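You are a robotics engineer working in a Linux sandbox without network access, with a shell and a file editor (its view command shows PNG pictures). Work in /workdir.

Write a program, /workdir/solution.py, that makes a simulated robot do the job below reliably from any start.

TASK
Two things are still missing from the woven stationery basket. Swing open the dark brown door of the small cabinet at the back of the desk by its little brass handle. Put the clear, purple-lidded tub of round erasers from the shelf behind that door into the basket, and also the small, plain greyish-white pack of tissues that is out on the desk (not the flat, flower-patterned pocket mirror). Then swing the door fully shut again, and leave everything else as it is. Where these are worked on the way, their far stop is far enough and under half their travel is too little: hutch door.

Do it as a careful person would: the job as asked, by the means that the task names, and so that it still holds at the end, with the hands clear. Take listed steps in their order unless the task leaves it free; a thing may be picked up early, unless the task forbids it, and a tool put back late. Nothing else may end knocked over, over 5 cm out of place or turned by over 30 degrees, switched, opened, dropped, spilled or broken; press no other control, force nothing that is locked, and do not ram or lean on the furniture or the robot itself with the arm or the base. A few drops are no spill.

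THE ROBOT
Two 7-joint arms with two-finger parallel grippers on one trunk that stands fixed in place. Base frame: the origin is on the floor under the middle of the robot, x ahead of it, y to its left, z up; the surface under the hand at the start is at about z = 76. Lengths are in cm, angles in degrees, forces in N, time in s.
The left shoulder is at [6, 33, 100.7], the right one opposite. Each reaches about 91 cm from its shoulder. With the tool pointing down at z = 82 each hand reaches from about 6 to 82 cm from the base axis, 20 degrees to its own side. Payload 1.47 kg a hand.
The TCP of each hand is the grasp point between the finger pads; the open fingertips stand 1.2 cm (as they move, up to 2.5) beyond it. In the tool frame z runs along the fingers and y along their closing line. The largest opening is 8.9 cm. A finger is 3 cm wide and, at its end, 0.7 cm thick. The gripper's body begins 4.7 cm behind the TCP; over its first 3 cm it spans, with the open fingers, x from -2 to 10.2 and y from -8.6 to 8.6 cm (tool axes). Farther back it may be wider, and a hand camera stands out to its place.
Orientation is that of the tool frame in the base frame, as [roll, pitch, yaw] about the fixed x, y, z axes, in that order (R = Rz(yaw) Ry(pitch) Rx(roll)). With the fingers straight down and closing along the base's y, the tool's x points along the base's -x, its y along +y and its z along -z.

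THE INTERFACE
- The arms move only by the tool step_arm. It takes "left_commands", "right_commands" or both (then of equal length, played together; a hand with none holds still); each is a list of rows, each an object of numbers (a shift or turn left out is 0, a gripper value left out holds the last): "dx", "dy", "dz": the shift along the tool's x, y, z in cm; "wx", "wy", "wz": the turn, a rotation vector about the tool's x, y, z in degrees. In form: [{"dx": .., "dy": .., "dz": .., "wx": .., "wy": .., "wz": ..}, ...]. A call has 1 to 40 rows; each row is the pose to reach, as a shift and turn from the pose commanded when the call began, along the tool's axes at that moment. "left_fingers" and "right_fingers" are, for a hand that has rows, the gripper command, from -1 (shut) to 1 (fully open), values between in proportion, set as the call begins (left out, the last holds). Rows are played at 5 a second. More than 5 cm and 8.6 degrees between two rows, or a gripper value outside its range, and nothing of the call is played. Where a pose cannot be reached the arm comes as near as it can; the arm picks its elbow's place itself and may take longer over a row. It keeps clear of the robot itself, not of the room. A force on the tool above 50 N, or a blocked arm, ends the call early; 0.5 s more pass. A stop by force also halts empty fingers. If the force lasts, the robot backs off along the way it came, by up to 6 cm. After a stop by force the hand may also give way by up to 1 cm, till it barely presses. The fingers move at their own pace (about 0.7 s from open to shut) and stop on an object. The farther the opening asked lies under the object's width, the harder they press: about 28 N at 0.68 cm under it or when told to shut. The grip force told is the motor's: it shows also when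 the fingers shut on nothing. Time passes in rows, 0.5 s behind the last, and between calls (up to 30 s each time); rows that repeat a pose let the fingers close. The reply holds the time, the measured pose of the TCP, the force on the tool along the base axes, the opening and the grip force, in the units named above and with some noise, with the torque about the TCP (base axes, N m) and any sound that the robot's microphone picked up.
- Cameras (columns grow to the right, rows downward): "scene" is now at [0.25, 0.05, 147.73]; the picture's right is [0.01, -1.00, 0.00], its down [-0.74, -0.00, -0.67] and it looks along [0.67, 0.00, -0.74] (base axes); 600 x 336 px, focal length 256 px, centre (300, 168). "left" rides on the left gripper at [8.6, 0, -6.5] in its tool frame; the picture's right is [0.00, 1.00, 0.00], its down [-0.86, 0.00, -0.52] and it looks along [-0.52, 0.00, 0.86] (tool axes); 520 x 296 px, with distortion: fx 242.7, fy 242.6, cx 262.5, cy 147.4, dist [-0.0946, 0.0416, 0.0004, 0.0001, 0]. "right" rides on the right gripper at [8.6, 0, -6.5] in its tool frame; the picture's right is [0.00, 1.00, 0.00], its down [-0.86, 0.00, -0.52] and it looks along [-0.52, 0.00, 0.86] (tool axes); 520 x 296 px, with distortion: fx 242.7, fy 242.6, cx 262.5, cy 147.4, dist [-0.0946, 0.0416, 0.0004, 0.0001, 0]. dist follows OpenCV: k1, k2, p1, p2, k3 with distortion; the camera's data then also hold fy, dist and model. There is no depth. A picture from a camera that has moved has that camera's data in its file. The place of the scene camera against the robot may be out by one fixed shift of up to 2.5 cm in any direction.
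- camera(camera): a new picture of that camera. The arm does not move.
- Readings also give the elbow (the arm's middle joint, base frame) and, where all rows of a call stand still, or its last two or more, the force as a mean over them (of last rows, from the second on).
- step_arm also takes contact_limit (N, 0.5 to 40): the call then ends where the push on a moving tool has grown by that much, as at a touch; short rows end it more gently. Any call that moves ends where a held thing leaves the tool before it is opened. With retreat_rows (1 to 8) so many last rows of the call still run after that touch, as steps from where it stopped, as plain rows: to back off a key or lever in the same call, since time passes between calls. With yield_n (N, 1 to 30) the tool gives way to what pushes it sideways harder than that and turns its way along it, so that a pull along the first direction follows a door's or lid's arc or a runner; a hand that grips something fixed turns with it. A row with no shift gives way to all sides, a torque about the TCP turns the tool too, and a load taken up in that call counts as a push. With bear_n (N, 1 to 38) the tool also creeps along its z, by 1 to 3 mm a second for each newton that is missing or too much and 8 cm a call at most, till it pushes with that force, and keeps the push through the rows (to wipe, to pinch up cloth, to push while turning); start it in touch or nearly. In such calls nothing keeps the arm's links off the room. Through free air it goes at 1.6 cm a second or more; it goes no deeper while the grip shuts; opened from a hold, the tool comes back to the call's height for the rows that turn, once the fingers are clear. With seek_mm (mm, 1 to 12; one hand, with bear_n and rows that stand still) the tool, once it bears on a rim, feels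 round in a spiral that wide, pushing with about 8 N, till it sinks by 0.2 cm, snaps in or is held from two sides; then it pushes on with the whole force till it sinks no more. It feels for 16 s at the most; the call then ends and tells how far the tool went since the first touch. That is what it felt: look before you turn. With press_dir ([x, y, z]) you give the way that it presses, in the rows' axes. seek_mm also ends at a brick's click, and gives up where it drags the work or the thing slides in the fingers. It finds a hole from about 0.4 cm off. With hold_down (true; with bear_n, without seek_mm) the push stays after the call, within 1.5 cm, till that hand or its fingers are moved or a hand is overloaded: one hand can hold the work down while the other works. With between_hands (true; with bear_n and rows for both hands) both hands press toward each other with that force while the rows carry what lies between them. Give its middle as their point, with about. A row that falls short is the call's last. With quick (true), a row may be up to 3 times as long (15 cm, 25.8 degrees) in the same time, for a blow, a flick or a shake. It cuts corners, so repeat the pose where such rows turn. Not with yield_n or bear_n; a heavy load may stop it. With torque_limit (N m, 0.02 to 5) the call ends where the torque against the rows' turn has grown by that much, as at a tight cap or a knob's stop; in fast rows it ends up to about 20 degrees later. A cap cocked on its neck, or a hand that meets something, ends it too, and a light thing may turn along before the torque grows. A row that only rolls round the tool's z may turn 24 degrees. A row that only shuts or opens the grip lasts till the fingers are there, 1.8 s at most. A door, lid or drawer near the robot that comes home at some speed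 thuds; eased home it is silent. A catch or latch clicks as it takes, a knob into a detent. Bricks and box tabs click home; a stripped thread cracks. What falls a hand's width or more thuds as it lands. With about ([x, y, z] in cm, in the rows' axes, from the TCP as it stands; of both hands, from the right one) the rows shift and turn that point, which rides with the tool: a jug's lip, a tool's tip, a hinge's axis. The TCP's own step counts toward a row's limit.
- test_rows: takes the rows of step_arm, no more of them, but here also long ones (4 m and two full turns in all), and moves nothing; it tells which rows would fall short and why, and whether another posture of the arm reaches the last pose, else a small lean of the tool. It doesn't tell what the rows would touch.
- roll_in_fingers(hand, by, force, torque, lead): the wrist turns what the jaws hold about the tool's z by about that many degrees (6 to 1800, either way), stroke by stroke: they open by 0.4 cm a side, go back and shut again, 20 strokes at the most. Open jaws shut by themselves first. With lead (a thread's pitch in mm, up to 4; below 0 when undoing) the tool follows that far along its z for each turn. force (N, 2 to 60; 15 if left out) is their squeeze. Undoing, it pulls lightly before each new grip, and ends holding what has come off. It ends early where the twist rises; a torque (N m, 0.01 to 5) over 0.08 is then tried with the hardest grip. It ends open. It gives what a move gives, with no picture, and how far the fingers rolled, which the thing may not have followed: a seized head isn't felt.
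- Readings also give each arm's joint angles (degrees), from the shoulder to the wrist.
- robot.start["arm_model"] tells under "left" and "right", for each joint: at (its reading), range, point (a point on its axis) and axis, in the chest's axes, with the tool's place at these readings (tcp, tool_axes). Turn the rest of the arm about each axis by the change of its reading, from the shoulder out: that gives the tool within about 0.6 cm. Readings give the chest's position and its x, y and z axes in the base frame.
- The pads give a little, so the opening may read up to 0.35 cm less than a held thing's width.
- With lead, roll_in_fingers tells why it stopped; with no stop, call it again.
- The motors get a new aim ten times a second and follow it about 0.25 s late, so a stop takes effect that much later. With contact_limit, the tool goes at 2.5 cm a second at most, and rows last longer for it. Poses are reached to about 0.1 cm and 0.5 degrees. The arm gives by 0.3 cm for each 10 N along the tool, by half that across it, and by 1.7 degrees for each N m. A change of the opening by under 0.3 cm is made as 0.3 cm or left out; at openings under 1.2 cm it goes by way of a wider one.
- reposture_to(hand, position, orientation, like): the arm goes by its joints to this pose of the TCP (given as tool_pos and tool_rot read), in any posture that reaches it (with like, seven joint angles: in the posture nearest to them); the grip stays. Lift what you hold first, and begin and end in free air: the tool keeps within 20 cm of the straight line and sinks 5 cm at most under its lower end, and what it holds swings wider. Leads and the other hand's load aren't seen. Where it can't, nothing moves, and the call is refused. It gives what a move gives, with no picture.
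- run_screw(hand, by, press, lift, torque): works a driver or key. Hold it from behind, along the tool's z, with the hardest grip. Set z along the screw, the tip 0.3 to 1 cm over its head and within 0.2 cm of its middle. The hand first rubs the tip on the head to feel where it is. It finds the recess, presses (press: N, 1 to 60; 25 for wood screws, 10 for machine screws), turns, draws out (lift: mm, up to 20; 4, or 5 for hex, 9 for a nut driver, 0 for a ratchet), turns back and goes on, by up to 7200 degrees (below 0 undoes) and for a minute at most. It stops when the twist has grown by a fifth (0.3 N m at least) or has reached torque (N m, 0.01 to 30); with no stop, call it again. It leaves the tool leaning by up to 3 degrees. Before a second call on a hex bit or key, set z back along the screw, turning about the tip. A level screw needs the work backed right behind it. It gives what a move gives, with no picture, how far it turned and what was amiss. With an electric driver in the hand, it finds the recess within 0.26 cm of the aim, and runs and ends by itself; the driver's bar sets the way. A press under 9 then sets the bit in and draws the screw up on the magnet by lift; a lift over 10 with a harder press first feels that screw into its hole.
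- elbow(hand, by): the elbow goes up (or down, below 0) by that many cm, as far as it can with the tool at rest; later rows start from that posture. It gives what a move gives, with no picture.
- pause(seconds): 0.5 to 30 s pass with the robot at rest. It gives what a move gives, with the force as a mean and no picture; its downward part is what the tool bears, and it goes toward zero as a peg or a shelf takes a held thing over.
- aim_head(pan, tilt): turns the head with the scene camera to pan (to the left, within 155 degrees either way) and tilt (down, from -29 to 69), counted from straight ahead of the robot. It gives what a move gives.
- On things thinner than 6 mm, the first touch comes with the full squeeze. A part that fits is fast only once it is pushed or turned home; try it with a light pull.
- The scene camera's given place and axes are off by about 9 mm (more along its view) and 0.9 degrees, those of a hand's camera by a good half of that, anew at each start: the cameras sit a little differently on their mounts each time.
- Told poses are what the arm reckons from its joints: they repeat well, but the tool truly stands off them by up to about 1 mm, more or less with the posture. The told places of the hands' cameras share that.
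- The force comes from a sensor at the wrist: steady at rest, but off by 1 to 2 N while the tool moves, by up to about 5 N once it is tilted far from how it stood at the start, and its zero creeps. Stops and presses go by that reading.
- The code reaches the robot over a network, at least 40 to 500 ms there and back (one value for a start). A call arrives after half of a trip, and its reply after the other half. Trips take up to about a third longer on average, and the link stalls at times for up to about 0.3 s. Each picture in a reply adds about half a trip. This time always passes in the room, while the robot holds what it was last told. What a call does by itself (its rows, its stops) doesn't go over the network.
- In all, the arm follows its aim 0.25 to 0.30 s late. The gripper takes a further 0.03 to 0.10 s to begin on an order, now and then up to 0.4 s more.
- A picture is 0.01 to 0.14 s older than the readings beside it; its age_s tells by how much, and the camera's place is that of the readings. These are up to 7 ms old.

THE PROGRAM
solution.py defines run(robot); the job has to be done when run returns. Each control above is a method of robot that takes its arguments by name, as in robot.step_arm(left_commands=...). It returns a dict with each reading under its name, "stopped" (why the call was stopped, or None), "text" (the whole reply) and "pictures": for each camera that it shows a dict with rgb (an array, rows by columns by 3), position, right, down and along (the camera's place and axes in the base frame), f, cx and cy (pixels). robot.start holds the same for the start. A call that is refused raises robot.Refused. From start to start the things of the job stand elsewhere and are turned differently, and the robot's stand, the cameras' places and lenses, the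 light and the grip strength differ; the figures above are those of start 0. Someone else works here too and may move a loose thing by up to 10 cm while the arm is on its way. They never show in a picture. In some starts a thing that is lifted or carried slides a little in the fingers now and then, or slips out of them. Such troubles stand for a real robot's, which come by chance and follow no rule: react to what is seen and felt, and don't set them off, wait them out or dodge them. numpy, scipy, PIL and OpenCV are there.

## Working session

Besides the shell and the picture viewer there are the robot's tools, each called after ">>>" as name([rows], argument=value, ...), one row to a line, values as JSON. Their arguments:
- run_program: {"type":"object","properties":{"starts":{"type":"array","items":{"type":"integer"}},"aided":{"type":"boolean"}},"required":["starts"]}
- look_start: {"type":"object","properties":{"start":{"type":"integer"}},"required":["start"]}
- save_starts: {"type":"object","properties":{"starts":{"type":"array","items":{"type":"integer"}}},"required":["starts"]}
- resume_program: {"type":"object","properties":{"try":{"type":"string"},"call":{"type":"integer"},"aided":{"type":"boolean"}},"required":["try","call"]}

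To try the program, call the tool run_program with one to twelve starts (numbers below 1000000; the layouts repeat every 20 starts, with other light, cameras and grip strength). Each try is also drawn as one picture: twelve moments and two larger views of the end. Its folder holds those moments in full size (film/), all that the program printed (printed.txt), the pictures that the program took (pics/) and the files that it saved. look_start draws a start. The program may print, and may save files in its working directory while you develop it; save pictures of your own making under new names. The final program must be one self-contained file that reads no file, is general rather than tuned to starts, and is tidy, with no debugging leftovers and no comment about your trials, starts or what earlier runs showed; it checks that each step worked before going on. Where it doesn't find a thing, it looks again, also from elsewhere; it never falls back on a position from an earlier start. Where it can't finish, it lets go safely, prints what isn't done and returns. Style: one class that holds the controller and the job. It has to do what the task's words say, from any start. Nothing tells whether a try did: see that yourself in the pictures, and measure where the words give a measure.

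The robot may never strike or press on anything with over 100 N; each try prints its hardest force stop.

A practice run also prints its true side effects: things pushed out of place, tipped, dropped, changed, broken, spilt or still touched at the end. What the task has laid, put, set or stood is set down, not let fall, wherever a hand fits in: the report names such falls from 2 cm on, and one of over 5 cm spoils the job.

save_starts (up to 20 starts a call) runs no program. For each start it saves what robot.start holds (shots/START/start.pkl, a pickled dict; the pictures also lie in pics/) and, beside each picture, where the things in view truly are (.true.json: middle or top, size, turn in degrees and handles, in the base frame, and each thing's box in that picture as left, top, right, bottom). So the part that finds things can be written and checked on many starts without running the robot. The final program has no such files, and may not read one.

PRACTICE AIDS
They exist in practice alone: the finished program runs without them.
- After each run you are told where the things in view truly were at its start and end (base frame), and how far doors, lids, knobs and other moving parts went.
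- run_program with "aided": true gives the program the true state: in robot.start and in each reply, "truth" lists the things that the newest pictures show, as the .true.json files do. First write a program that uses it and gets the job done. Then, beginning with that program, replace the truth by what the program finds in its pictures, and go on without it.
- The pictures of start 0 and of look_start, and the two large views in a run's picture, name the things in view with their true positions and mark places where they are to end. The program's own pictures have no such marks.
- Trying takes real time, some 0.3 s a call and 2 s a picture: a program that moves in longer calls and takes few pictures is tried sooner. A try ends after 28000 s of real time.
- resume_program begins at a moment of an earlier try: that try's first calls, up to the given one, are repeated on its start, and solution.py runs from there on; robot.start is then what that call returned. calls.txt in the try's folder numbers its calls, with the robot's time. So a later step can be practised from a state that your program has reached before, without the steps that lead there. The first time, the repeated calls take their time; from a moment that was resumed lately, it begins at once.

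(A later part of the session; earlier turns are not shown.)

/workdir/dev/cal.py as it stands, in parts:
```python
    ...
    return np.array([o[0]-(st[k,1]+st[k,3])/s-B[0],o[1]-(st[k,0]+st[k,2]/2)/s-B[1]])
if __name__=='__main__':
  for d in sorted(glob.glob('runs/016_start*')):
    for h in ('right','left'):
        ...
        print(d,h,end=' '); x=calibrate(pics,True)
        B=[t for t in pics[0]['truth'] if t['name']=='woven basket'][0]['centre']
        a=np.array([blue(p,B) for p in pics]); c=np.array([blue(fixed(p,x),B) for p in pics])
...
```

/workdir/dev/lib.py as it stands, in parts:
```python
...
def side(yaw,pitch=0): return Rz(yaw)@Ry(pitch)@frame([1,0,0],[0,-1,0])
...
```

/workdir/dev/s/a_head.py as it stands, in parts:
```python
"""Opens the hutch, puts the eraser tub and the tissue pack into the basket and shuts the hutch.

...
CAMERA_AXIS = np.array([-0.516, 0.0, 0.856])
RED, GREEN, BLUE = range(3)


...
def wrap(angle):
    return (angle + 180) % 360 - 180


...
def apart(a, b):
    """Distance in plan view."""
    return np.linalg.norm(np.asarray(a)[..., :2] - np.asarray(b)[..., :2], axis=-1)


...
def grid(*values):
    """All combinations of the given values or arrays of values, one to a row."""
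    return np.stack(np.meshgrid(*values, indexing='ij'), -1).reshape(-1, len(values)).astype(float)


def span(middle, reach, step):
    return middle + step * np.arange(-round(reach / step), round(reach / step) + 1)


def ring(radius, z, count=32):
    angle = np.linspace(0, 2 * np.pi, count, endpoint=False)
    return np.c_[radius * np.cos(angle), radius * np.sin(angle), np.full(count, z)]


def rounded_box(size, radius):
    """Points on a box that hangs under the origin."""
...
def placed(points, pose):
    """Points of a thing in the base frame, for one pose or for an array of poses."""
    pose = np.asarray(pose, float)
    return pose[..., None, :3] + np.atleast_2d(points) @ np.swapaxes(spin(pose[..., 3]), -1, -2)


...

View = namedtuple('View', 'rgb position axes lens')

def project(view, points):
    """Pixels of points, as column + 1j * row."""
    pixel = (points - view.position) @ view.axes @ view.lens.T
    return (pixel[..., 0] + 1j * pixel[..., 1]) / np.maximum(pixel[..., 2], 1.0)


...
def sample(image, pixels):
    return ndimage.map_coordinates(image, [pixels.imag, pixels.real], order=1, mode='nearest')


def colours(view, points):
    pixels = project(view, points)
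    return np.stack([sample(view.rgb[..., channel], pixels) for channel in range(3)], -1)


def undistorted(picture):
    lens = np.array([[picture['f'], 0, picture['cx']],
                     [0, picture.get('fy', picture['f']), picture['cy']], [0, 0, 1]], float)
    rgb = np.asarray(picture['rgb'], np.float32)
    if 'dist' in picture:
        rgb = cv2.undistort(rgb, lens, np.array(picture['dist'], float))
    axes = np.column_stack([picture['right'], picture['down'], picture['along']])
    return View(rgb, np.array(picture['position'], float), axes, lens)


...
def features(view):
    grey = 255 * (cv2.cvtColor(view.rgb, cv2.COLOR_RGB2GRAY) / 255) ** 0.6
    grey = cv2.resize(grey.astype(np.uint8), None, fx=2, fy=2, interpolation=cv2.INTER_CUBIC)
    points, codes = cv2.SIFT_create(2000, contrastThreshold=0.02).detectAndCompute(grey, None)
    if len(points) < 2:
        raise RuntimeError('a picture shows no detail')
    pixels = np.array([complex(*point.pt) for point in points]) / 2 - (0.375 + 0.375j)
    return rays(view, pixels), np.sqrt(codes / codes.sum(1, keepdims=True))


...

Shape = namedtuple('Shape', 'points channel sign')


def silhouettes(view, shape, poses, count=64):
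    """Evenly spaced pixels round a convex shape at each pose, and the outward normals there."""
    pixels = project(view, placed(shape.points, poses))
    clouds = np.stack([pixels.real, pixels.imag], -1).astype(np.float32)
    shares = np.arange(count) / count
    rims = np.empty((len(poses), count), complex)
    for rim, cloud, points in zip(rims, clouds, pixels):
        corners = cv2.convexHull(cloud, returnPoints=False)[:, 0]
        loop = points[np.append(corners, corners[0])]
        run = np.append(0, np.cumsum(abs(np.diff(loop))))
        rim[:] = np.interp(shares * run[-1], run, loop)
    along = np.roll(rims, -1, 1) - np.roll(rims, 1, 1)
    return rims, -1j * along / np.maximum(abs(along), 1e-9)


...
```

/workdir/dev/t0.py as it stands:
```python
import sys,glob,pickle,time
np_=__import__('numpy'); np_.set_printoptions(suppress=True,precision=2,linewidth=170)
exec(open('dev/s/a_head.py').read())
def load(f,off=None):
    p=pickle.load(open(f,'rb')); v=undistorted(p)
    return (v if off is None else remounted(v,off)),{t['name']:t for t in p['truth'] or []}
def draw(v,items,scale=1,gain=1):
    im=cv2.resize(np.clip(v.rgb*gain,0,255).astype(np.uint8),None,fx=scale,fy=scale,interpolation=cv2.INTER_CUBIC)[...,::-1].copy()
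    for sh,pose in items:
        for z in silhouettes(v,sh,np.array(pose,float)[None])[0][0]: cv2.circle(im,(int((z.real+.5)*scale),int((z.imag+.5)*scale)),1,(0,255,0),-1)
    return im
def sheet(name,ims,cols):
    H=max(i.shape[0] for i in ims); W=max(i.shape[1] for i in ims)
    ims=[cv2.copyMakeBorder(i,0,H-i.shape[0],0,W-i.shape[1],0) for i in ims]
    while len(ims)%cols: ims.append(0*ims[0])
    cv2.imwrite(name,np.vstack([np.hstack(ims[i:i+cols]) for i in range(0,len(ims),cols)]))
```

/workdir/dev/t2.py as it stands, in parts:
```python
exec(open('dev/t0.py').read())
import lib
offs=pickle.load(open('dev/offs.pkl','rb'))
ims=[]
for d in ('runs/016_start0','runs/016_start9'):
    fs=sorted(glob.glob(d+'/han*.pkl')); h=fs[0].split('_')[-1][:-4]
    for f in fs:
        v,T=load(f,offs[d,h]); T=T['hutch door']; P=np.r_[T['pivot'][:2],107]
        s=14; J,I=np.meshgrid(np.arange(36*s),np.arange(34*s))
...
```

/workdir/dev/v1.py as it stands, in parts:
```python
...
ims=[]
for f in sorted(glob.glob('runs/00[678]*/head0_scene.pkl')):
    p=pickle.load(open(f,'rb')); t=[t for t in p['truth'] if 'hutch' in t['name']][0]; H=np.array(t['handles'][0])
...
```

View /workdir/pics/a.png

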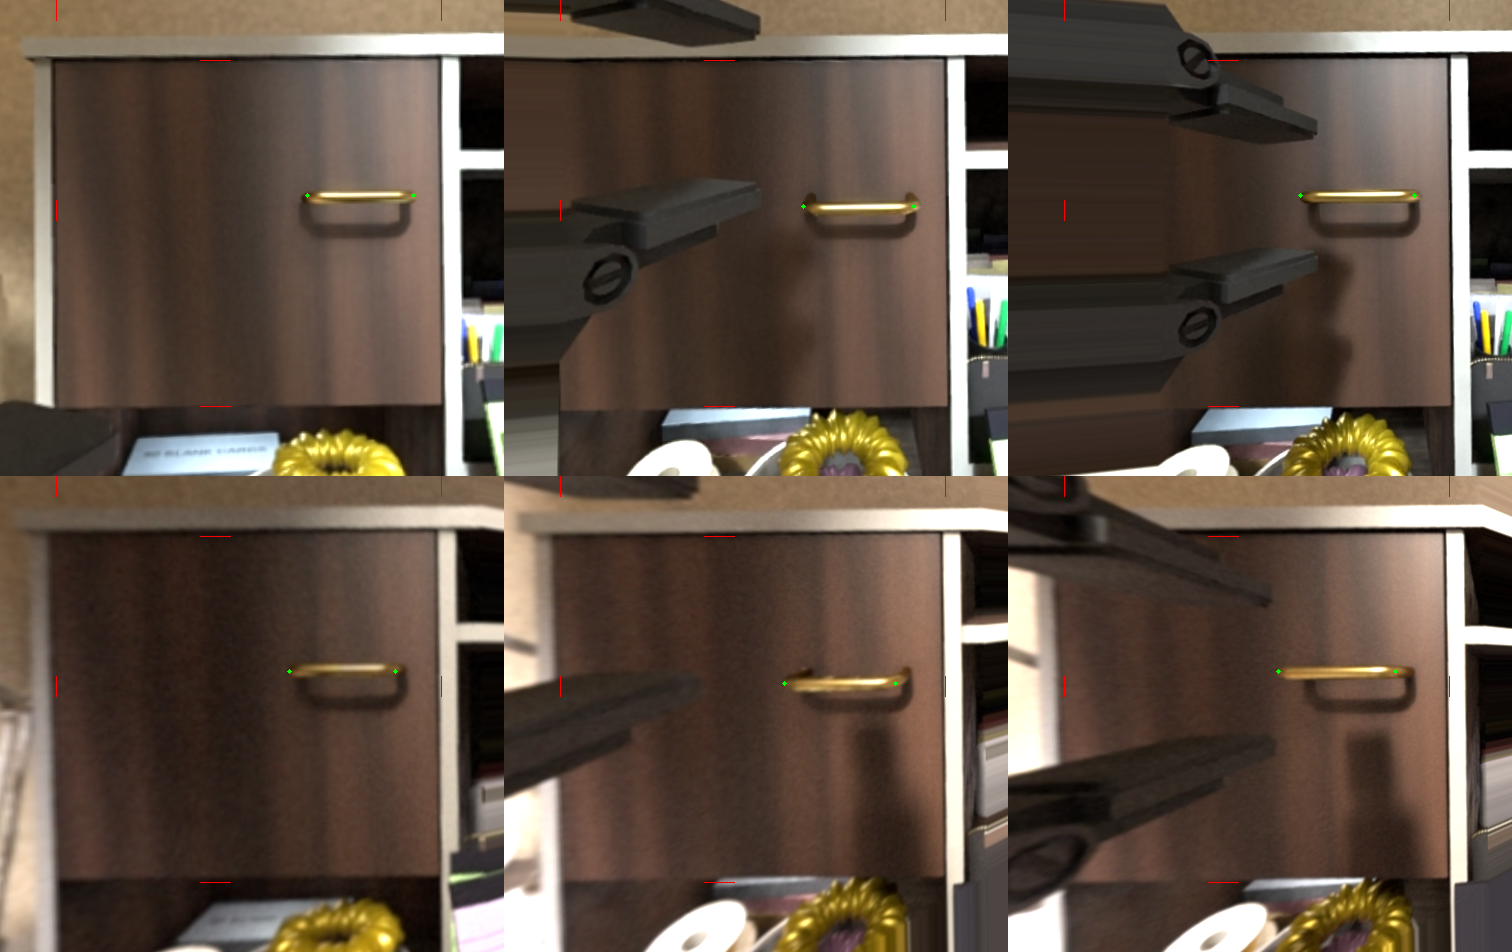

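```bash
cd /workdir; python3 - <<'E'
s=open('dev/s/a_head.py').read()
i=s.index("Shape = namedtuple")
s=s[:i]+'''# A solid shape is a convex cloud of points that looks brighter than what is round it. Any other is
# a line of points with the brighter side on its right. Gain sets how faint an edge still counts.
Shape = namedtuple('Shape', 'points solid channel gain')


def outlines(view, shape, poses, count=64):
    """Pixels along the shape's outline at each pose, and the normals there towards the darker side."""
    rims = pixels = project(view, placed(shape.points, poses))
    if shape.solid:
        clouds = np.stack([pixels.real, pixels.imag], -1).astype(np.float32)
        shares = np.arange(count) / count
        rims = np.empty((len(poses), count), complex)
        for rim, cloud, points in zip(rims, clouds, pixels):
            corners = cv2.convexHull(cloud, returnPoints=False)[:, 0]
            loop = points[np.append(corners, corners[0])]
            run = np.append(0, np.cumsum(abs(np.diff(loop))))
            rim[:] = np.interp(shares * run[-1], run, loop)
    along = np.gradient(rims, axis=1)
    return rims, -1j * along / np.maximum(abs(along), 1e-9)


def contrast(views, shape, poses, gap):
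    """How clearly the shape's outline shows at each pose (1 at best), sampled gap cm to either side."""
    total = np.zeros(len(poses))
    for view in views:
        rims, normals = outlines(view, shape, poses)
        distance = np.linalg.norm(poses[:, :3] - view.position, axis=1, keepdims=True)
        normals *= np.maximum(1.0, gap * view.lens[0, 0] / distance)
        image = view.rgb[..., shape.channel]
        bright, dark = sample(image, rims - normals), sample(image, rims + normals)
        total += np.tanh(shape.gain * (bright - dark) / (bright + dark + 20)).mean(1)
    return total / len(views)


def refine(views, shape, pose, free, gap):
    """Moves the coordinates listed in free till the outline fits best; returns the contrast and the pose."""
    pose, free = np.array(pose, float), list(free)
    unit = np.array([1, 1, 1, 50 / np.abs(shape.points[:, :2]).max()])[free]
    bounds = np.c_[pose[free] - 6 * gap * unit, pose[free] + 6 * gap * unit]

    def cost(values, width):
        pose[free] = values
        return -contrast(views, shape, pose[None], width)[0]

    for width in (gap, gap / 2, gap / 4, 0.05):
        simplex = pose[free] + np.vstack([0 * unit, np.diag(unit) * max(width, 0.15)])
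        pose[free] = minimize(cost, simplex[0], (width,), 'Nelder-Mead', bounds=bounds,
                              options={'initial_simplex': simplex, 'xatol': width / 5, 'fatol': 1.0}).x
    return contrast(views, shape, pose[None], 0.2)[0], pose


def search(views, shape, poses, free, gap, keep=4):
    """The best fits, as (contrast, pose) with the best first, from the most promising distinct poses."""
    scores = contrast(views, shape, poses, gap)
    fits = []
    while len(fits) < keep and len(poses):
        best = poses[scores.argmax()]
        fits.append(refine(views, shape, best, free, gap))
        other = (np.linalg.norm(poses[:, :3] - best[:3], axis=1) > 3 * gap) | (abs(poses[:, 3] - best[3]) > 35)
        poses, scores = poses[other], scores[other]
    return sorted(fits, key=lambda fit: -fit[0])
'''
open('dev/s/a_head.py','w').write(s)
E
sed -i 's/silhouettes(/outlines(/' dev/t0.py
cat > dev/t1.py <<'E'
exec(open('dev/t0.py').read())
DOOR=Shape(np.vstack([grid([0],[-27.5],np.linspace(-14,9,24)),grid([0],np.linspace(-27,-.5,24),[9.7]),grid([0],[0],np.linspace(9,-14,24))]),False,BLUE,1.5)
BAR=Shape(np.vstack([ring(.4,-3.3,12),ring(.4,3.3,12)])[:,[0,2,1]],True,GREEN,2)
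RIM=Shape(ring(19.5,0,72)[14:59][::-1],False,GREEN,3)
offs=pickle.load(open('dev/offs.pkl','rb'))
if __name__=='__main__':
  for d in sorted(glob.glob('runs/016_start*')):
    fs=sorted(glob.glob(d+'/han*.pkl')); h=fs[0].split('_')[-1][:-4]
    V=[load(f,offs[d,h])[0] for f in fs]; T=load(fs[0])[1]['hutch door']
    P=np.r_[T['pivot'][:2],107,0]; H=np.r_[T['handles'][0],0]
    for vs in (V[:1],V[:2]):
        t=time.time()
        s,p=search(vs,DOOR,P+[1,-1.3,.7,0]+grid(span(0,4,1),span(0,4,1),span(0,4,1),[0]),[0,1,2,3],.8,2)[0]
        s2,p2=search(vs,BAR,H+grid([0],span(0,2,.3),span(0,2,.3),[0]),[1,2],.3,2)[0]
        print(d[9:],len(vs),round(s,2),p-P,round(s2,2),p2-H,round(time.time()-t,1))
  ims=[]
  for f in sorted(glob.glob('runs/*/head0_scene.pkl')):
    v,T=load(f); P=np.r_[T['hutch door']['pivot'][:2],107,0]; B=np.r_[T['woven basket']['centre'][:2],84.5,0]; t=time.time()
    r=search([v],DOOR,grid(span(88,16,4),span(20,50,1),span(107,8,1),[0]),[0,1,2],.8,3)
    s,p=r[0]; s2,p2=search([v],BAR,p+[-2.8,-21.3,0,0]+grid([0],span(0,2,.3),span(0,2,.3),[0]),[1,2],.3,1)[0]
    q=search([v],RIM,grid(span(65,20,1.5),span(-15,50,1.5),[84.5],[0]),[0,1],1.5,3)
    print(f[5:-16],[round(float(x[0]),2) for x in r],p-P,round(s2,2),(p2-p)[1:3],'|',[round(float(x[0]),2) for x in q],(q[0][1]-B)[:2],round(time.time()-t,1))
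    ims.append(draw(v,[(DOOR,p),(RIM,q[0][1])])[20:270,150:480])
  sheet('pics/a.png',ims[:10],5)
E
python3 dev/t1.py
```

```text
start0 1 0.69 [-0.3   0.19  0.12 -1.45] 0.26 [ 0.   -0.43  0.4   0.  ] 0.1
start0 2 0.55 [-0.53  0.06  0.11 -1.15] 0.26 [ 0.   -0.54  0.28  0.  ] 0.2
start1 1 0.55 [ 0.54  0.15  0.23 -2.44] 0.25 [0.   0.67 0.44 0.  ] 0.1
start1 2 0.44 [ 0.59  0.17  0.14 -3.56] 0.39 [ 0.   -0.22 -0.06  0.  ] 0.2
start16 1 0.68 [-0.09 -0.08  0.24 -0.91] 0.3 [0.   0.52 0.32 0.  ] 0.1
start16 2 0.64 [-0.05 -0.11  0.27 -0.27] 0.18 [ 0.   -0.79  0.47  0.  ] 0.2
start5 1 0.66 [-0.12  0.03  0.23 -0.61] 0.27 [0.   0.25 0.4  0.  ] 0.1
start5 2 0.58 [-0.03  0.08  0.18 -1.15] 0.26 [0.   0.46 0.34 0.  ] 0.2
start8 1 0.56 [ 0.26  0.22  0.19 -0.81] 0.26 [0.   0.33 0.25 0.  ] 0.1
start8 2 0.5 [ 0.24  0.22  0.12 -1.15] 0.28 [0.   0.19 0.22 0.  ] 0.2
start9 1 0.5 [-0.48 -0.07  0.18 -2.46] 0.36 [ 0.   -0.27  0.11  0.  ] 0.1
start9 2 0.47 [-0.41 -0.1   0.19 -1.71] 0.38 [ 0.   -0.31 -0.01  0.  ] 0.2
006_start16 [0.6, 0.46, 0.44] [ 2.8  -0.06  1.91  0.  ] 0.8 [-21.36  -0.12] | [0.37, 0.37, 0.22] [6.68 1.31] 0.3
006_start2 [0.62, 0.62, 0.5] [-0.09 -0.72  1.34  0.  ] 0.79 [-21.4   -0.01] | [0.33, 0.3, 0.28] [ 0.64 -1.36] 0.2
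007_start10 [0.57, 0.57, 0.47] [-0.53  1.5   1.88  0.  ] 0.78 [-21.5   0.1] | [0.35, 0.33, 0.32] [0.48 0.79] 0.2
007_start11 [0.7, 0.54, 0.52] [ 1.67  0.95 -0.35  0.  ] 0.77 [-20.93   0.01] | [0.56, 0.24, 0.17] [2.49 1.09] 0.2
007_start12 [0.69, 0.53, 0.49] [-1.78  0.35  1.54  0.  ] 0.81 [-21.61  -0.03] | [0.35, 0.27, 0.18] [ 0.61 -0.52] 0.2
007_start3 [0.69, 0.69, 0.53] [ 0.2  -0.63  1.12  0.  ] 0.8 [-21.67  -0.07] | [0.38, 0.34, 0.28] [ 1.3  -1.11] 0.2
007_start4 [0.71, 0.64, 0.5] [1.48 0.47 1.24 0.  ] 0.8 [-21.5    0.02] | [0.51, 0.37, 0.29] [2.44 0.38] 0.2
007_start6 [0.67, 0.67, 0.52] [-0.99  0.11 -0.1   0.  ] 0.86 [-20.92  -0.24] | [0.53, 0.36, 0.24] [-1.5   0.42] 0.2
007_start7 [0.69, 0.54, 0.49] [-2.32  0.2   2.81  0.  ] 0.8 [-21.82   0.17] | [0.34, 0.3, 0.28] [-0.12 -0.14] 0.2
007_start8 [0.67, 0.47, 0.47] [ 1.26 -0.81  0.72  0.  ] 0.76 [-21.64  -0.09] | [0.43, 0.33, 0.25] [ 1.14 -1.  ] 0.3
008_start13 [0.6, 0.47, 0.47] [-0.54  1.    1.54  0.  ] 0.7 [-21.52  -0.09] | [0.45, 0.35, 0.33] [0.32 0.76] 0.2
008_start14 [0.6, 0.6, 0.48] [1.18 0.59 0.33 0.  ] 0.78 [-21.39   0.03] | [0.48, 0.35, 0.33] [0.34 0.21] 0.2
008_start15 [0.59, 0.59, 0.47] [ 0.4  -1.51  1.63  0.  ] 0.79 [-21.3  -0.1] | [0.32, 0.32, 0.24] [ 0.33 -2.04] 0.2
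008_start17 [0.7, 0.7, 0.5] [ 0.23 -0.33  2.23  0.  ] 0.81 [-21.21  -0.07] | [0.4, 0.37, 0.36] [ 1.28 -0.5 ] 0.2
008_start18 [0.61, 0.61, 0.48] [-0.13 -1.58  0.13  0.  ] 0.74 [-21.69   0.28] | [0.4, 0.29, 0.22] [-0.8 -2.2] 0.2
008_start19 [0.68, 0.68, 0.51] [-0.57 -0.58  1.77  0.  ] 0.75 [-21.25   0.03] | [0.38, 0.34, 0.31] [5.34 0.34] 0.2
010_start3 [0.68, 0.68, 0.53] [ 0.18 -0.62  0.96  0.  ] 0.82 [-21.2    0.21] | [0.39, 0.39, 0.37] [5.85 0.2 ] 0.2
011_start3 [0.7, 0.7, 0.53] [ 0.22 -0.61  1.03  0.  ] 0.78 [-21.62   0.19] | [0.4, 0.34, 0.29] [ 0.95 -0.98] 0.2
016_start0 [0.64, 0.64, 0.56] [ 0.71 -0.31  1.43  0.  ] 0.77 [-21.54   0.02] | [0.37, 0.33, 0.31] [ 1.42 -0.73] 0.2
016_start1 [0.62, 0.51, 0.5] [ 0.8  -1.1   1.34  0.  ] 0.82 [-21.36  -0.  ] | [0.31, 0.28, 0.27] [ 7.28 -0.25] 0.2
016_start16 [0.61, 0.61, 0.46] [ 2.81 -0.02  1.76  0.  ] 0.78 [-21.25   0.22] | [0.36, 0.33, 0.32] [9.81 1.03] 0.2
016_start5 [0.68, 0.52, 0.52] [-1.58  1.26  1.56  0.  ] 0.75 [-21.02   0.11] | [0.4, 0.33, 0.25] [0.44 0.93] 0.2
016_start8 [0.65, 0.47, 0.46] [ 1.2  -0.81  0.77  0.  ] 0.84 [-20.97  -0.01] | [0.47, 0.27, 0.25] [ 0.67 -0.8 ] 0.2
016_start9 [0.59, 0.48, 0.44] [1.32 0.49 0.8  0.  ] 0.81 [-20.89   0.09] | [0.32, 0.3, 0.3] [ 5.39 -1.71] 0.2
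```

```bash
cd /workdir; cat > dev/t2.py <<'E'
exec(open('dev/t0.py').read())
def bal(rgb):
    lum=rgb.sum(2); m=rgb[(lum<np.percentile(lum,50))&(lum>np.percentile(lum,10))].mean(0); return rgb*m[1]/m
ims=[]
for f in ['runs/016_start16/head0_scene.pkl','runs/008_start19/head0_scene.pkl','runs/016_start1/head0_scene.pkl','runs/008_start18/bask0_right.pkl','runs/016_start9/cal0_right.pkl','runs/011_start3/eraP_right.pkl']:
    v,T=load(f); r=cv2.GaussianBlur(bal(v.rgb),(0,0),1)
    tan=np.clip((np.minimum(r[...,0],r[...,1]*1.0)-r[...,2])/(r[...,1]+10)*500,0,255)
    ims+=[np.clip(r*1.5,0,255).astype(np.uint8)[...,::-1],cv2.cvtColor(tan.astype(np.uint8),cv2.COLOR_GRAY2BGR)]
sheet('pics/a.png',[cv2.resize(i,None,fx=.7,fy=.7,interpolation=cv2.INTER_AREA) for i in ims],4)
E
python3 dev/t2.py
```

```text
(no output)
```

View /workdir/pics/a.png

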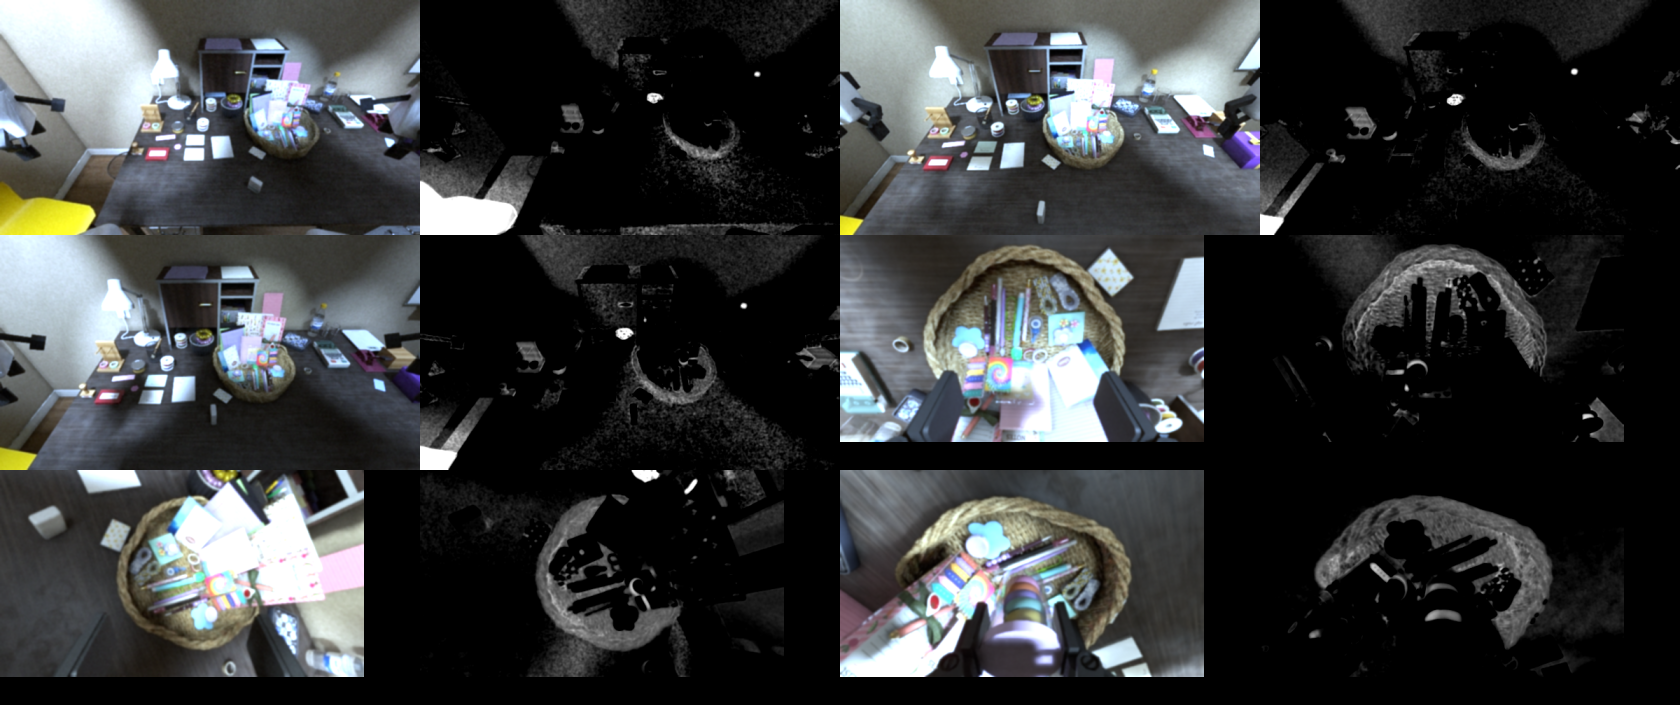

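```bash
cd /workdir; python3 - <<'E'
s=open('dev/s/a_head.py').read()
s=s.replace("RED, GREEN, BLUE = range(3)\n","")
s=s.replace("View = namedtuple('View', 'rgb position axes lens')","""# The image holds the logarithms of red, green and blue, so that differences between its pixels
# depend neither on the exposure nor on the colour cast.
View = namedtuple('View', 'image position axes lens')""")
s=s.replace("sample(view.rgb[..., channel], pixels)","sample(view.image[..., channel], pixels)")
s=s.replace("return View(rgb,","return View(np.log(rgb + 10),")
s=s.replace("grey = 255 * (cv2.cvtColor(view.rgb, cv2.COLOR_RGB2GRAY) / 255) ** 0.6","grey = 255 * np.exp(0.6 * (view.image.mean(2) - np.log(266)))")
s=s.replace("""# A solid shape is a convex cloud of points that looks brighter than what is round it. Any other is
# a line of points with the brighter side on its right. Gain sets how faint an edge still counts.
Shape = namedtuple('Shape', 'points solid channel gain')""","""# A solid shape is a convex cloud of points that stands out, in its mix of the three colours, against
# what is round it. Any other is a line of points with the side that stands out on its right.
Shape = namedtuple('Shape', 'points solid mix')""")
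s=s.replace("""        image = view.rgb[..., shape.channel]
        bright, dark = sample(image, rims - normals), sample(image, rims + normals)
        total += np.tanh(shape.gain * (bright - dark) / (bright + dark + 20)).mean(1)
""","""        total += np.tanh(sample(view.image, rims - normals) - sample(view.image, rims + normals)).mean(1)
""")
s=s.replace("""    scores = contrast(views, shape, poses, gap)
""","""    views = [view._replace(image=view.image @ np.float32(shape.mix)) for view in views]
    scores = contrast(views, shape, poses, gap)
""")
open('dev/s/a_head.py','w').write(s)
E
sed -i 's/v.rgb\*gain/(np.exp(v.image)-10)*gain/' dev/t0.py
cat > dev/t1.py <<'E'
exec(open('dev/t0.py').read())
DOOR=Shape(np.vstack([grid([0],[-27.5],np.linspace(-14,9,24)),grid([0],np.linspace(-27,-.5,24),[9.85]),grid([0],[0],np.linspace(9,-14,24))]),False,(0,0,.8))
BAR=Shape(np.vstack([ring(.25,-3.1,12),ring(.25,3.1,12)])[:,[0,2,1]],True,(0,1,0))
BASKET=Shape(np.vstack([ring(19.3,8.5),ring(17,0)]),True,(0,3,-2.5))
LID=Shape(np.vstack([ring(2.5,0),ring(2.5,-.9)]),True,(0,-1,2.5))
PACK=Shape(rounded_box((2.2,5.2,7.5),.5),True,(0,0,2.5))
offs=pickle.load(open('dev/offs.pkl','rb'))
if __name__=='__main__':
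  for d in sorted(glob.glob('runs/016_start*')):
    fs=sorted(glob.glob(d+'/han*.pkl')); h=fs[0].split('_')[-1][:-4]
    V=[load(f,offs[d,h])[0] for f in fs]; T=load(fs[0])[1]['hutch door']
    P=np.r_[T['pivot'][:2],107,0]; H=np.r_[T['handles'][0],0]
    s,p=search(V[:1],DOOR,P+[1,-1.3,.7,0]+grid(span(0,4,1),span(0,4,1),span(0,4,1),[0]),[0,1,2,3],.8,2)[0]
    s2,p2=search(V[:2],BAR,H+grid([0],span(0,2,.3),span(0,2,.3),[0]),[1,2],.25,2)[0]
    print(d[9:],round(s,2),p-P,round(s2,2),p2-H,end=' ')
    for f in sorted(glob.glob(d+'/cal[034]_right.pkl')):
        v,T=load(f,offs[d,'right']); B=np.r_[T['woven basket']['centre'][:2],76,0]
        s,p=search([v],BASKET,B+grid(span(0,12,1.5),span(0,12,1.5),[0],[0]),[0,1],1.5,2)[0]; print('|',round(s,2),(p-B)[:2],end='')
    print()
  ims=[]
  for f in sorted(glob.glob('runs/*/head0_scene.pkl')):
    v,T=load(f); B=np.r_[T['woven basket']['centre'][:2],76,0]; t=time.time()
    K=T['mini tissue pack']; K=np.r_[K['centre'][:2],83.5,K['yaw']+90]
    q=search([v],BASKET,grid(span(65,20,1.5),span(-15,50,1.5),[76],[0]),[0,1],1.5,3)
    k=search([v],PACK,grid(span(42,22,1),span(0,50,1),[83.5],[0,45,90,135]),[0,1,3],.8,8)
    far=[x for x in k if apart(x[1],k[0][1])>4][:1]
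    e=k[0][1]-K; e[3]=wrap(2*e[3])/2
    print(f[5:-16],[round(float(x[0]),2) for x in q],(q[0][1]-B)[:2],'|',round(k[0][0],2),e,[(round(float(x[0]),2),x[1]) for x in far],round(time.time()-t,1))
E
python3 dev/t1.py
```

```text
start0 0.78 [-0.37  0.16 -0.02 -1.19] 0.58 [ 0.   -0.53  0.04  0.  ] | 0.11 [ 0.71 -0.91]| 0.1 [ 0.36 -0.34]| 0.16 [ 0.01 -0.71]
start1 0.61 [ 0.69  0.2   0.08 -3.09] 0.6 [0.   0.28 0.15 0.  ] | 0.11 [ 0.16 -0.44]| 0.08 [0.44 0.15]| 0.14 [ 0.49 -0.29]
start16 0.76 [-0.18 -0.14 -0.01 -1.79] 0.56 [ 0.   -0.04  0.07  0.  ] | 0.11 [ 0.2  -0.46]| 0.08 [ 0.34 -0.26]| 0.17 [-0.88 -1.08]
start5 0.74 [-0.14  0.02  0.09 -0.56] 0.62 [0.   0.28 0.1  0.  ] | 0.15 [ 1.14 -0.63]| 0.09 [0.52 0.07]| 0.17 [-0.67  0.01]
start8 0.62 [ 0.22  0.21  0.04 -0.66] 0.6 [0.   0.43 0.03 0.  ] | 0.12 [ 0.28 -0.44]| 0.1 [ 0.3  -0.01]| 0.15 [ 0.1  -0.45]
start9 0.55 [-0.48 -0.06  0.05 -2.32] 0.46 [ 0.   -0.69  0.22  0.  ] | 0.12 [-0.04 -0.55]| 0.1 [ 0.36 -0.18]| 0.17 [-0.96 -0.47]
006_start16 [0.18, 0.14, 0.14] [ 4.91 -1.4 ] | 0.91 [ 3.61 -0.9   0.    1.93] [(0.74, array([ 55.04,   6.07,  83.5 , 182.13]))] 0.8
006_start2 [0.22, 0.13, 0.11] [-0.45 -1.6 ] | 0.94 [ 0.12 -0.61  0.    0.02] [(0.67, array([61.66, 25.62, 83.5 ,  6.5 ]))] 0.8
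007_start10 [0.22, 0.14, 0.11] [0.38 0.2 ] | 0.97 [0.66 0.69 0.   3.05] [(0.8, array([ 62.55, -10.53,  83.5 ,  89.52]))] 0.8
007_start11 [0.3, 0.13, 0.11] [1.6  0.51] | 0.98 [2.29 1.04 0.   1.4 ] [(0.84, array([62.71, -9.78, 83.5 , 87.46]))] 0.8
007_start12 [0.23, 0.13, 0.13] [-0.63 -0.87] | 0.98 [-0.16 -0.47  0.   -0.46] [(0.64, array([60.38, 26.27, 83.5 ,  5.23]))] 0.8
007_start3 [0.23, 0.11, 0.11] [ 0.46 -1.42] | 0.98 [ 1.23 -0.79  0.    0.8 ] [(0.79, array([ 62.49, -11.99,  83.5 ,  86.44]))] 0.7
007_start4 [0.31, 0.14, 0.1] [1.72 0.32] | 0.99 [ 2.77  0.58  0.   -0.4 ] [(0.87, array([ 63.78, -10.34,  83.5 ,  89.41]))] 0.8
007_start6 [0.27, 0.12, 0.11] [-2.07 -0.24] | 0.99 [-0.93  0.71  0.   -1.38] [(0.86, array([ 59.24, -10.49,  83.5 ,  88.69]))] 0.7
007_start7 [0.28, 0.14, 0.12] [-0.32 -0.52] | 0.97 [-0.26 -0.17  0.    0.98] [(0.84, array([ 62.5 , -11.53,  83.5 ,  87.89]))] 0.7
007_start8 [0.24, 0.16, 0.11] [ 0.13 -1.29] | 0.99 [ 1.49 -0.28  0.   -1.73] [(0.85, array([ 64.76, -12.18,  83.5 ,  86.16]))] 0.8
008_start13 [0.23, 0.17, 0.11] [-0.59  0.57] | 0.97 [ 0.37  1.34  0.   -1.51] [(0.85, array([61.23, -9.87, 83.5 , 89.16]))] 0.7
008_start14 [0.26, 0.12, 0.1] [ 0.1  -0.04] | 0.96 [0.96 0.5  0.   3.35] [(0.85, array([61.83, -5.7 , 83.5 , 88.21]))] 0.7
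008_start15 [0.22, 0.09, 0.08] [-0.33 -2.26] | 0.96 [ 0.69 -0.92  0.   -1.15] [(0.84, array([62.07, -7.97, 83.5 , 85.91]))] 0.8
008_start17 [0.28, 0.11, 0.1] [ 1.07 -0.49] | 0.98 [1.77 0.29 0.   0.34] [(0.85, array([ 62.93, -11.31,  83.5 ,  88.57]))] 0.8
008_start18 [0.23, 0.09, 0.09] [-1.33 -2.31] | 0.99 [-0.26 -1.4   0.    0.24] [(0.83, array([61.27, -8.04, 83.5 , 88.51]))] 0.8
008_start19 [0.25, 0.15, 0.1] [-0.14 -1.19] | 0.98 [ 0.43 -0.64  0.    0.32] [(0.67, array([ 62.41, -17.18,  83.5 ,  88.45]))] 0.8
010_start3 [0.26, 0.17, 0.07] [ 0.6  -1.26] | 0.97 [ 1.24 -0.74  0.   -0.63] [(0.82, array([ 62.75, -12.03,  83.5 ,  87.53]))] 0.7
011_start3 [0.26, 0.17, 0.1] [ 0.66 -1.3 ] | 0.98 [ 1.23 -0.75  0.   -1.07] [(0.79, array([ 62.76, -12.03,  83.5 ,  86.28]))] 0.8
016_start0 [0.25, 0.12, 0.11] [ 0.8  -0.94] | 0.98 [ 1.68 -0.07  0.   -3.22] [(0.79, array([ 63.1 , -11.55,  83.5 ,  87.83]))] 0.8
016_start1 [0.2, 0.14, 0.14] [ 1.11 -2.5 ] | 0.99 [ 1.62 -1.21  0.    0.83] [(0.66, array([62.66, 25.01, 83.5 ,  1.1 ]))] 0.8
016_start16 [0.2, 0.13, 0.1] [ 3.6  -1.53] | 0.95 [ 3.58 -0.82  0.   -1.37] [(0.73, array([54.95,  6.13, 83.5 ,  3.94]))] 0.8
016_start5 [0.25, 0.16, 0.11] [-0.27  0.84] | 0.96 [0.36 0.79 0.   1.09] [(0.88, array([61.71, -5.09, 83.5 , 85.74]))] 0.7
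016_start8 [0.23, 0.16, 0.12] [ 0.67 -1.37] | 0.99 [ 1.54 -0.29  0.    0.24] [(0.85, array([ 62.22, -11.77,  83.5 ,  85.3 ]))] 0.8
016_start9 [0.15, 0.12, 0.12] [ 1.76 -0.18] | 0.9 [ 1.63 -0.06  0.    1.76] [(0.74, array([62.55,  6.57, 83.5 ,  2.48]))] 0.8
```

```bash
cd /workdir; cat > dev/t2.py <<'E'
exec(open('dev/t1.py').read().split("if __name__")[0])
ims=[]
for f in sorted(glob.glob('runs/00[678]*/head1_scene.pkl')):
    v0,T=load(f.replace('head1','head0')); P=np.r_[T['hutch door']['pivot'][:2],107,0]
    s,p=search([v0],DOOR,P+grid(span(0,4,2),span(0,3,1),span(0,3,1),[0]),[0,1,2],.8,2)[0]
    v,T=load(f); v=v._replace(position=v.position-(p-P)[:3]); U=np.r_[T['eraser tub']['centre'][:2],100.9,0]
    r=search([v],LID,P+grid(np.arange(3,18,.8),np.arange(-25,-2,.8),[-6.1],[0]),[0,1],.7,3)
    print(f[9:-16],[round(float(x[0]),2) for x in r],(r[0][1]-U)[:2],end=' ; ')
print()
for f in sorted(glob.glob('runs/011_start3/tub[1-4]*.pkl'))+['runs/011_start3/eraA_right.pkl','runs/011_start3/eraB_right.pkl','runs/011_start3/eraR_right.pkl']:
    v,T=load(f); t=T['eraser tub']; U=np.r_[t['centre'][:2],t['foot_top_z'][0]+7.6,0]
    r=search([v],LID,U+grid(span(0,8,.8),span(0,8,.8),[0],[0]),[0,1,2],.6,3)
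    r2=search([v],LID,U+grid(span(0,8,.8),span(0,8,.8),[0],[0]),[0,1],.6,1)
    print(f[16:],[round(float(x[0]),2) for x in r],r[0][1]-U,r2[0][1]-U)
    u=project(v,U[:3]); im=draw(v,[(LID,r[0][1])],2,1.5); ims.append(cv2.getRectSubPix(im,(300,240),(2*u.real,2*u.imag+20)))
for d in sorted(glob.glob('runs/00[678]*'))[::2]:
  for f in (d+'/pack1_right.pkl',):
    v,T=load(f); K=T['mini tissue pack']; K=np.r_[K['centre'][:2],83.5,K['yaw']+90]; t=time.time()
    k=search([v],PACK,K*[1,1,1,0]+grid(span(0,8,.8),span(0,8,.8),[0],np.arange(0,180,20)),[0,1,2,3],.6,3)
    e=k[0][1]-K; e[3]=wrap(2*e[3])/2; print(d[9:],[round(float(x[0]),2) for x in k],e,round(time.time()-t,1))
    u=project(v,K[:3]); im=draw(v,[(PACK,k[0][1])],2,1.5); ims.append(cv2.getRectSubPix(im,(300,240),(2*u.real,2*u.imag-20)))
sheet('pics/a.png',ims,5)
E
python3 dev/t2.py
```

```text
start16 [0.95, 0.95, 0.95] [ 0.84 -0.19] ; start2 [0.93, 0.93, 0.93] [1.19 0.04] ; start10 [0.94, 0.94, 0.94] [0.92 0.13] ; Traceback (most recent call last):
  File "/workdir/dev/t2.py", line 6, in <module>
    v,T=load(f); v=v._replace(position=v.position-(p-P)[:3]); U=np.r_[T['eraser tub']['centre'][:2],100.9,0]
                                                                      ~^^^^^^^^^^^^^^
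KeyError: 'eraser tub'
```

View /workdir/pics/a.png

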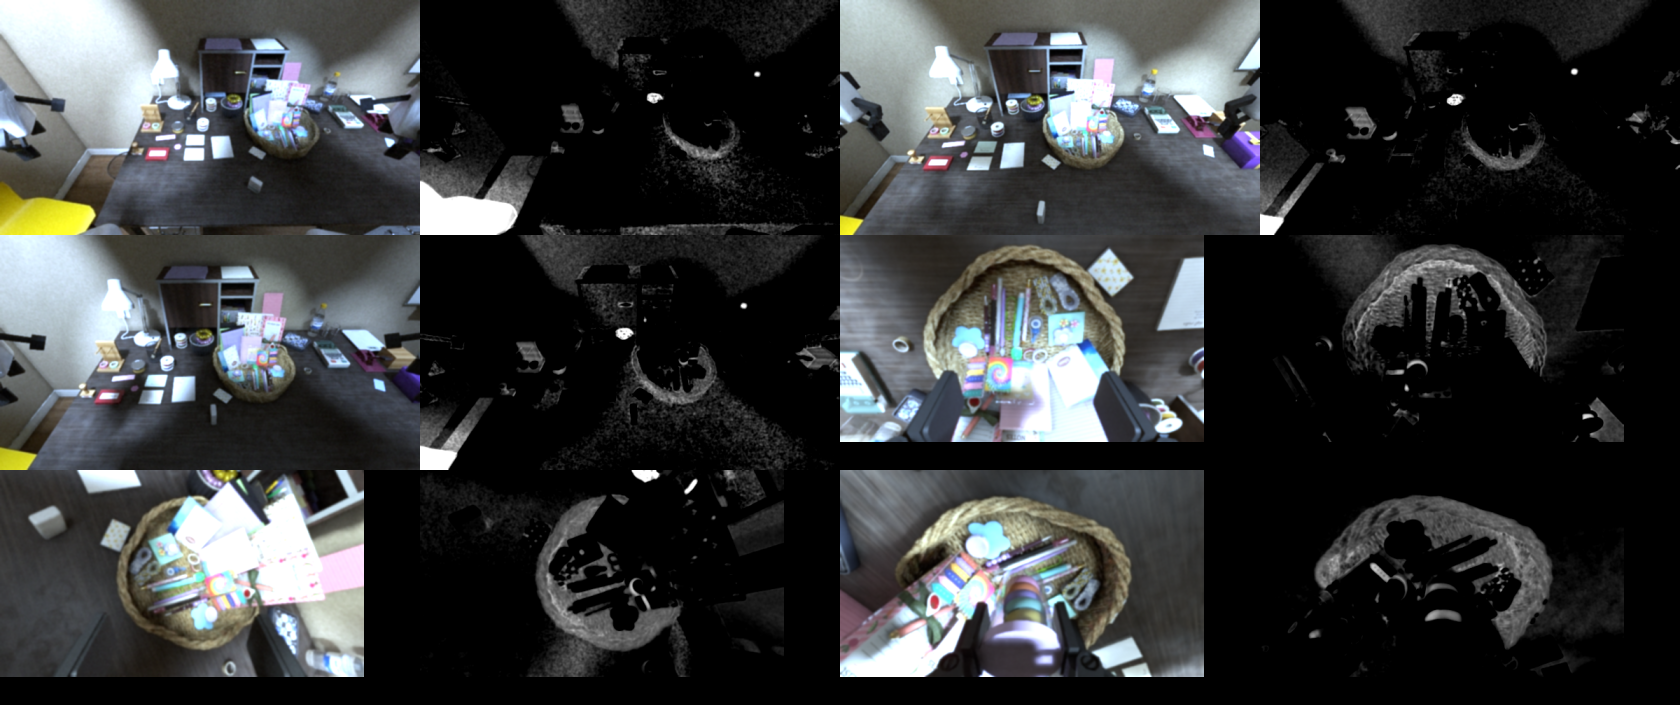

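```bash
cd /workdir; python3 - <<'E'
import pickle,cv2,numpy as np,glob
p=pickle.load(open('runs/007_start11/head1_scene.pkl','rb')); print([t['name'] for t in p['truth']],p['truth'][0])
im=np.clip(p['rgb'][40:220,150:400].astype(int)*2,0,255).astype(np.uint8)
cv2.imwrite('pics/a.png',cv2.resize(im,None,fx=3,fy=3,interpolation=cv2.INTER_CUBIC)[...,::-1])
E
grep -i -h "eraser" runs/007_start11/*.txt | head -3 | cut -c1-300
```

```text
['hutch door', 'woven basket', 'mini tissue pack'] {'name': 'hutch door', 'centre': [75.2, 36.1, 104.5], 'handles': [[68.2, 40.6, 107.0]], 'moves': 'turns', 'axis': [0.0, 0.0, -1.0], 'pivot': [88.9, 34.8, 97.0], 'now': 98.1, 'shut_open': [0.0, 100.0]}
```

View /workdir/pics/a.png

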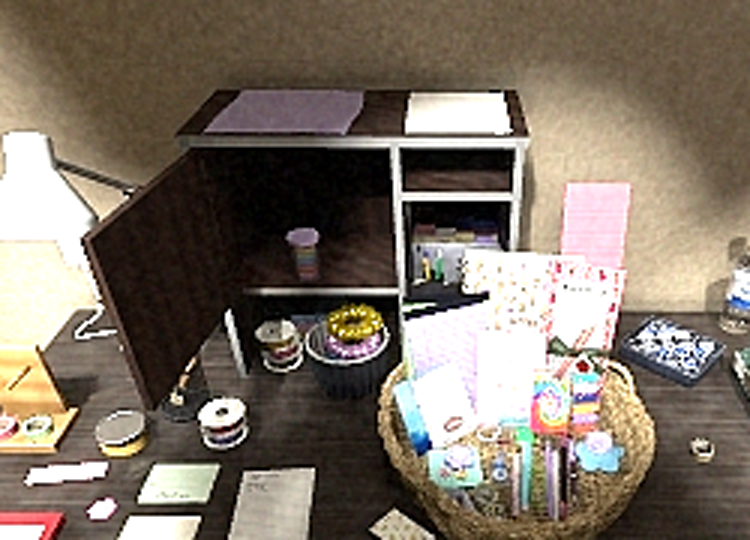

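```bash
cd /workdir; sed -i "s/U=np.r_\[T\['eraser tub'\]\['centre'\]\[:2\],100.9,0\]/U=np.r_[T.get('eraser tub',{'centre':[94,0]})['centre'][:2],100.9,0]/; s/print(f\[9:-16\],\[round(float(x\[0\]),2) for x in r\]/print(f[14:-16],round(float(r[0][0]),2)/" dev/t2.py; python3 dev/t2.py
```

```text
16 0.95 [ 0.84 -0.19] ; 2 0.93 [1.19 0.04] ; 10 0.94 [0.92 0.13] ; 11 0.96 [ 1.3  22.73] ; 12 0.96 [ 1.   -0.06] ; 3 0.97 [0.76 0.03] ; 4 0.98 [0.72 0.13] ; 6 0.97 [0.41 0.08] ; 7 0.98 [1.01 0.09] ; 8 0.96 [0.76 0.13] ; 13 0.93 [1.32 0.34] ; 14 0.95 [1.02 0.13] ; 15 0.95 [ 0.43 -0.02] ; 17 0.98 [0.94 0.18] ; 18 0.96 [1.05 0.07] ; 19 0.98 [ 1.06 -0.08] ; 
tub1_left.pkl [0.95, 0.88, 0.32] [-2.    0.14  1.56  0.  ] [ 2.32 -0.15  0.    0.  ]
tub2_left.pkl [0.69, 0.33, 0.27] [-1.26  0.18  1.69  0.  ] [1.55 0.75 0.   0.  ]
tub3_left.pkl [0.97, 0.97, 0.3] [-0.65  0.21  1.34  0.  ] [0.93 0.76 0.   0.  ]
tub4_left.pkl [0.95, 0.95, 0.18] [-0.57  0.23  1.14  0.  ] [1.4  0.53 0.   0.  ]
eraA_right.pkl [0.93, 0.15, 0.09] [ 0.57  0.89 -0.21  0.  ] [0.55 0.82 0.   0.  ]
eraB_right.pkl [0.8, 0.19, 0.17] [ 0.55  0.9  -0.63  0.  ] [0.46 0.64 0.   0.  ]
eraR_right.pkl [0.53, 0.47, 0.42] [0.48 0.21 2.47 0.  ] [0.77 0.65 0.   0.  ]
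start16 [0.95, 0.95, 0.22] [ 0.19  0.27 -0.34  0.74] 0.3
start10 [0.98, 0.98, 0.57] [ 0.11  0.43  0.12 -0.08] 0.3
start12 [0.98, 0.98, 0.38] [ 0.57 -0.14 -0.35  0.11] 0.3
start4 [0.98, 0.98, 0.98] [ 0.3  -0.16 -0.9  -0.77] 0.3
start7 [0.93, 0.93, 0.93] [ 0.3  -0.42  0.31  0.12] 0.3
start13 [0.98, 0.94, 0.55] [-0.42  0.09 -0.41  0.25] 0.3
start15 [0.98, 0.98, 0.98] [ 0.54  0.15 -0.02  1.17] 0.3
start18 [0.98, 0.98, 0.48] [-0.28  0.38 -0.15 -0.01] 0.3
```

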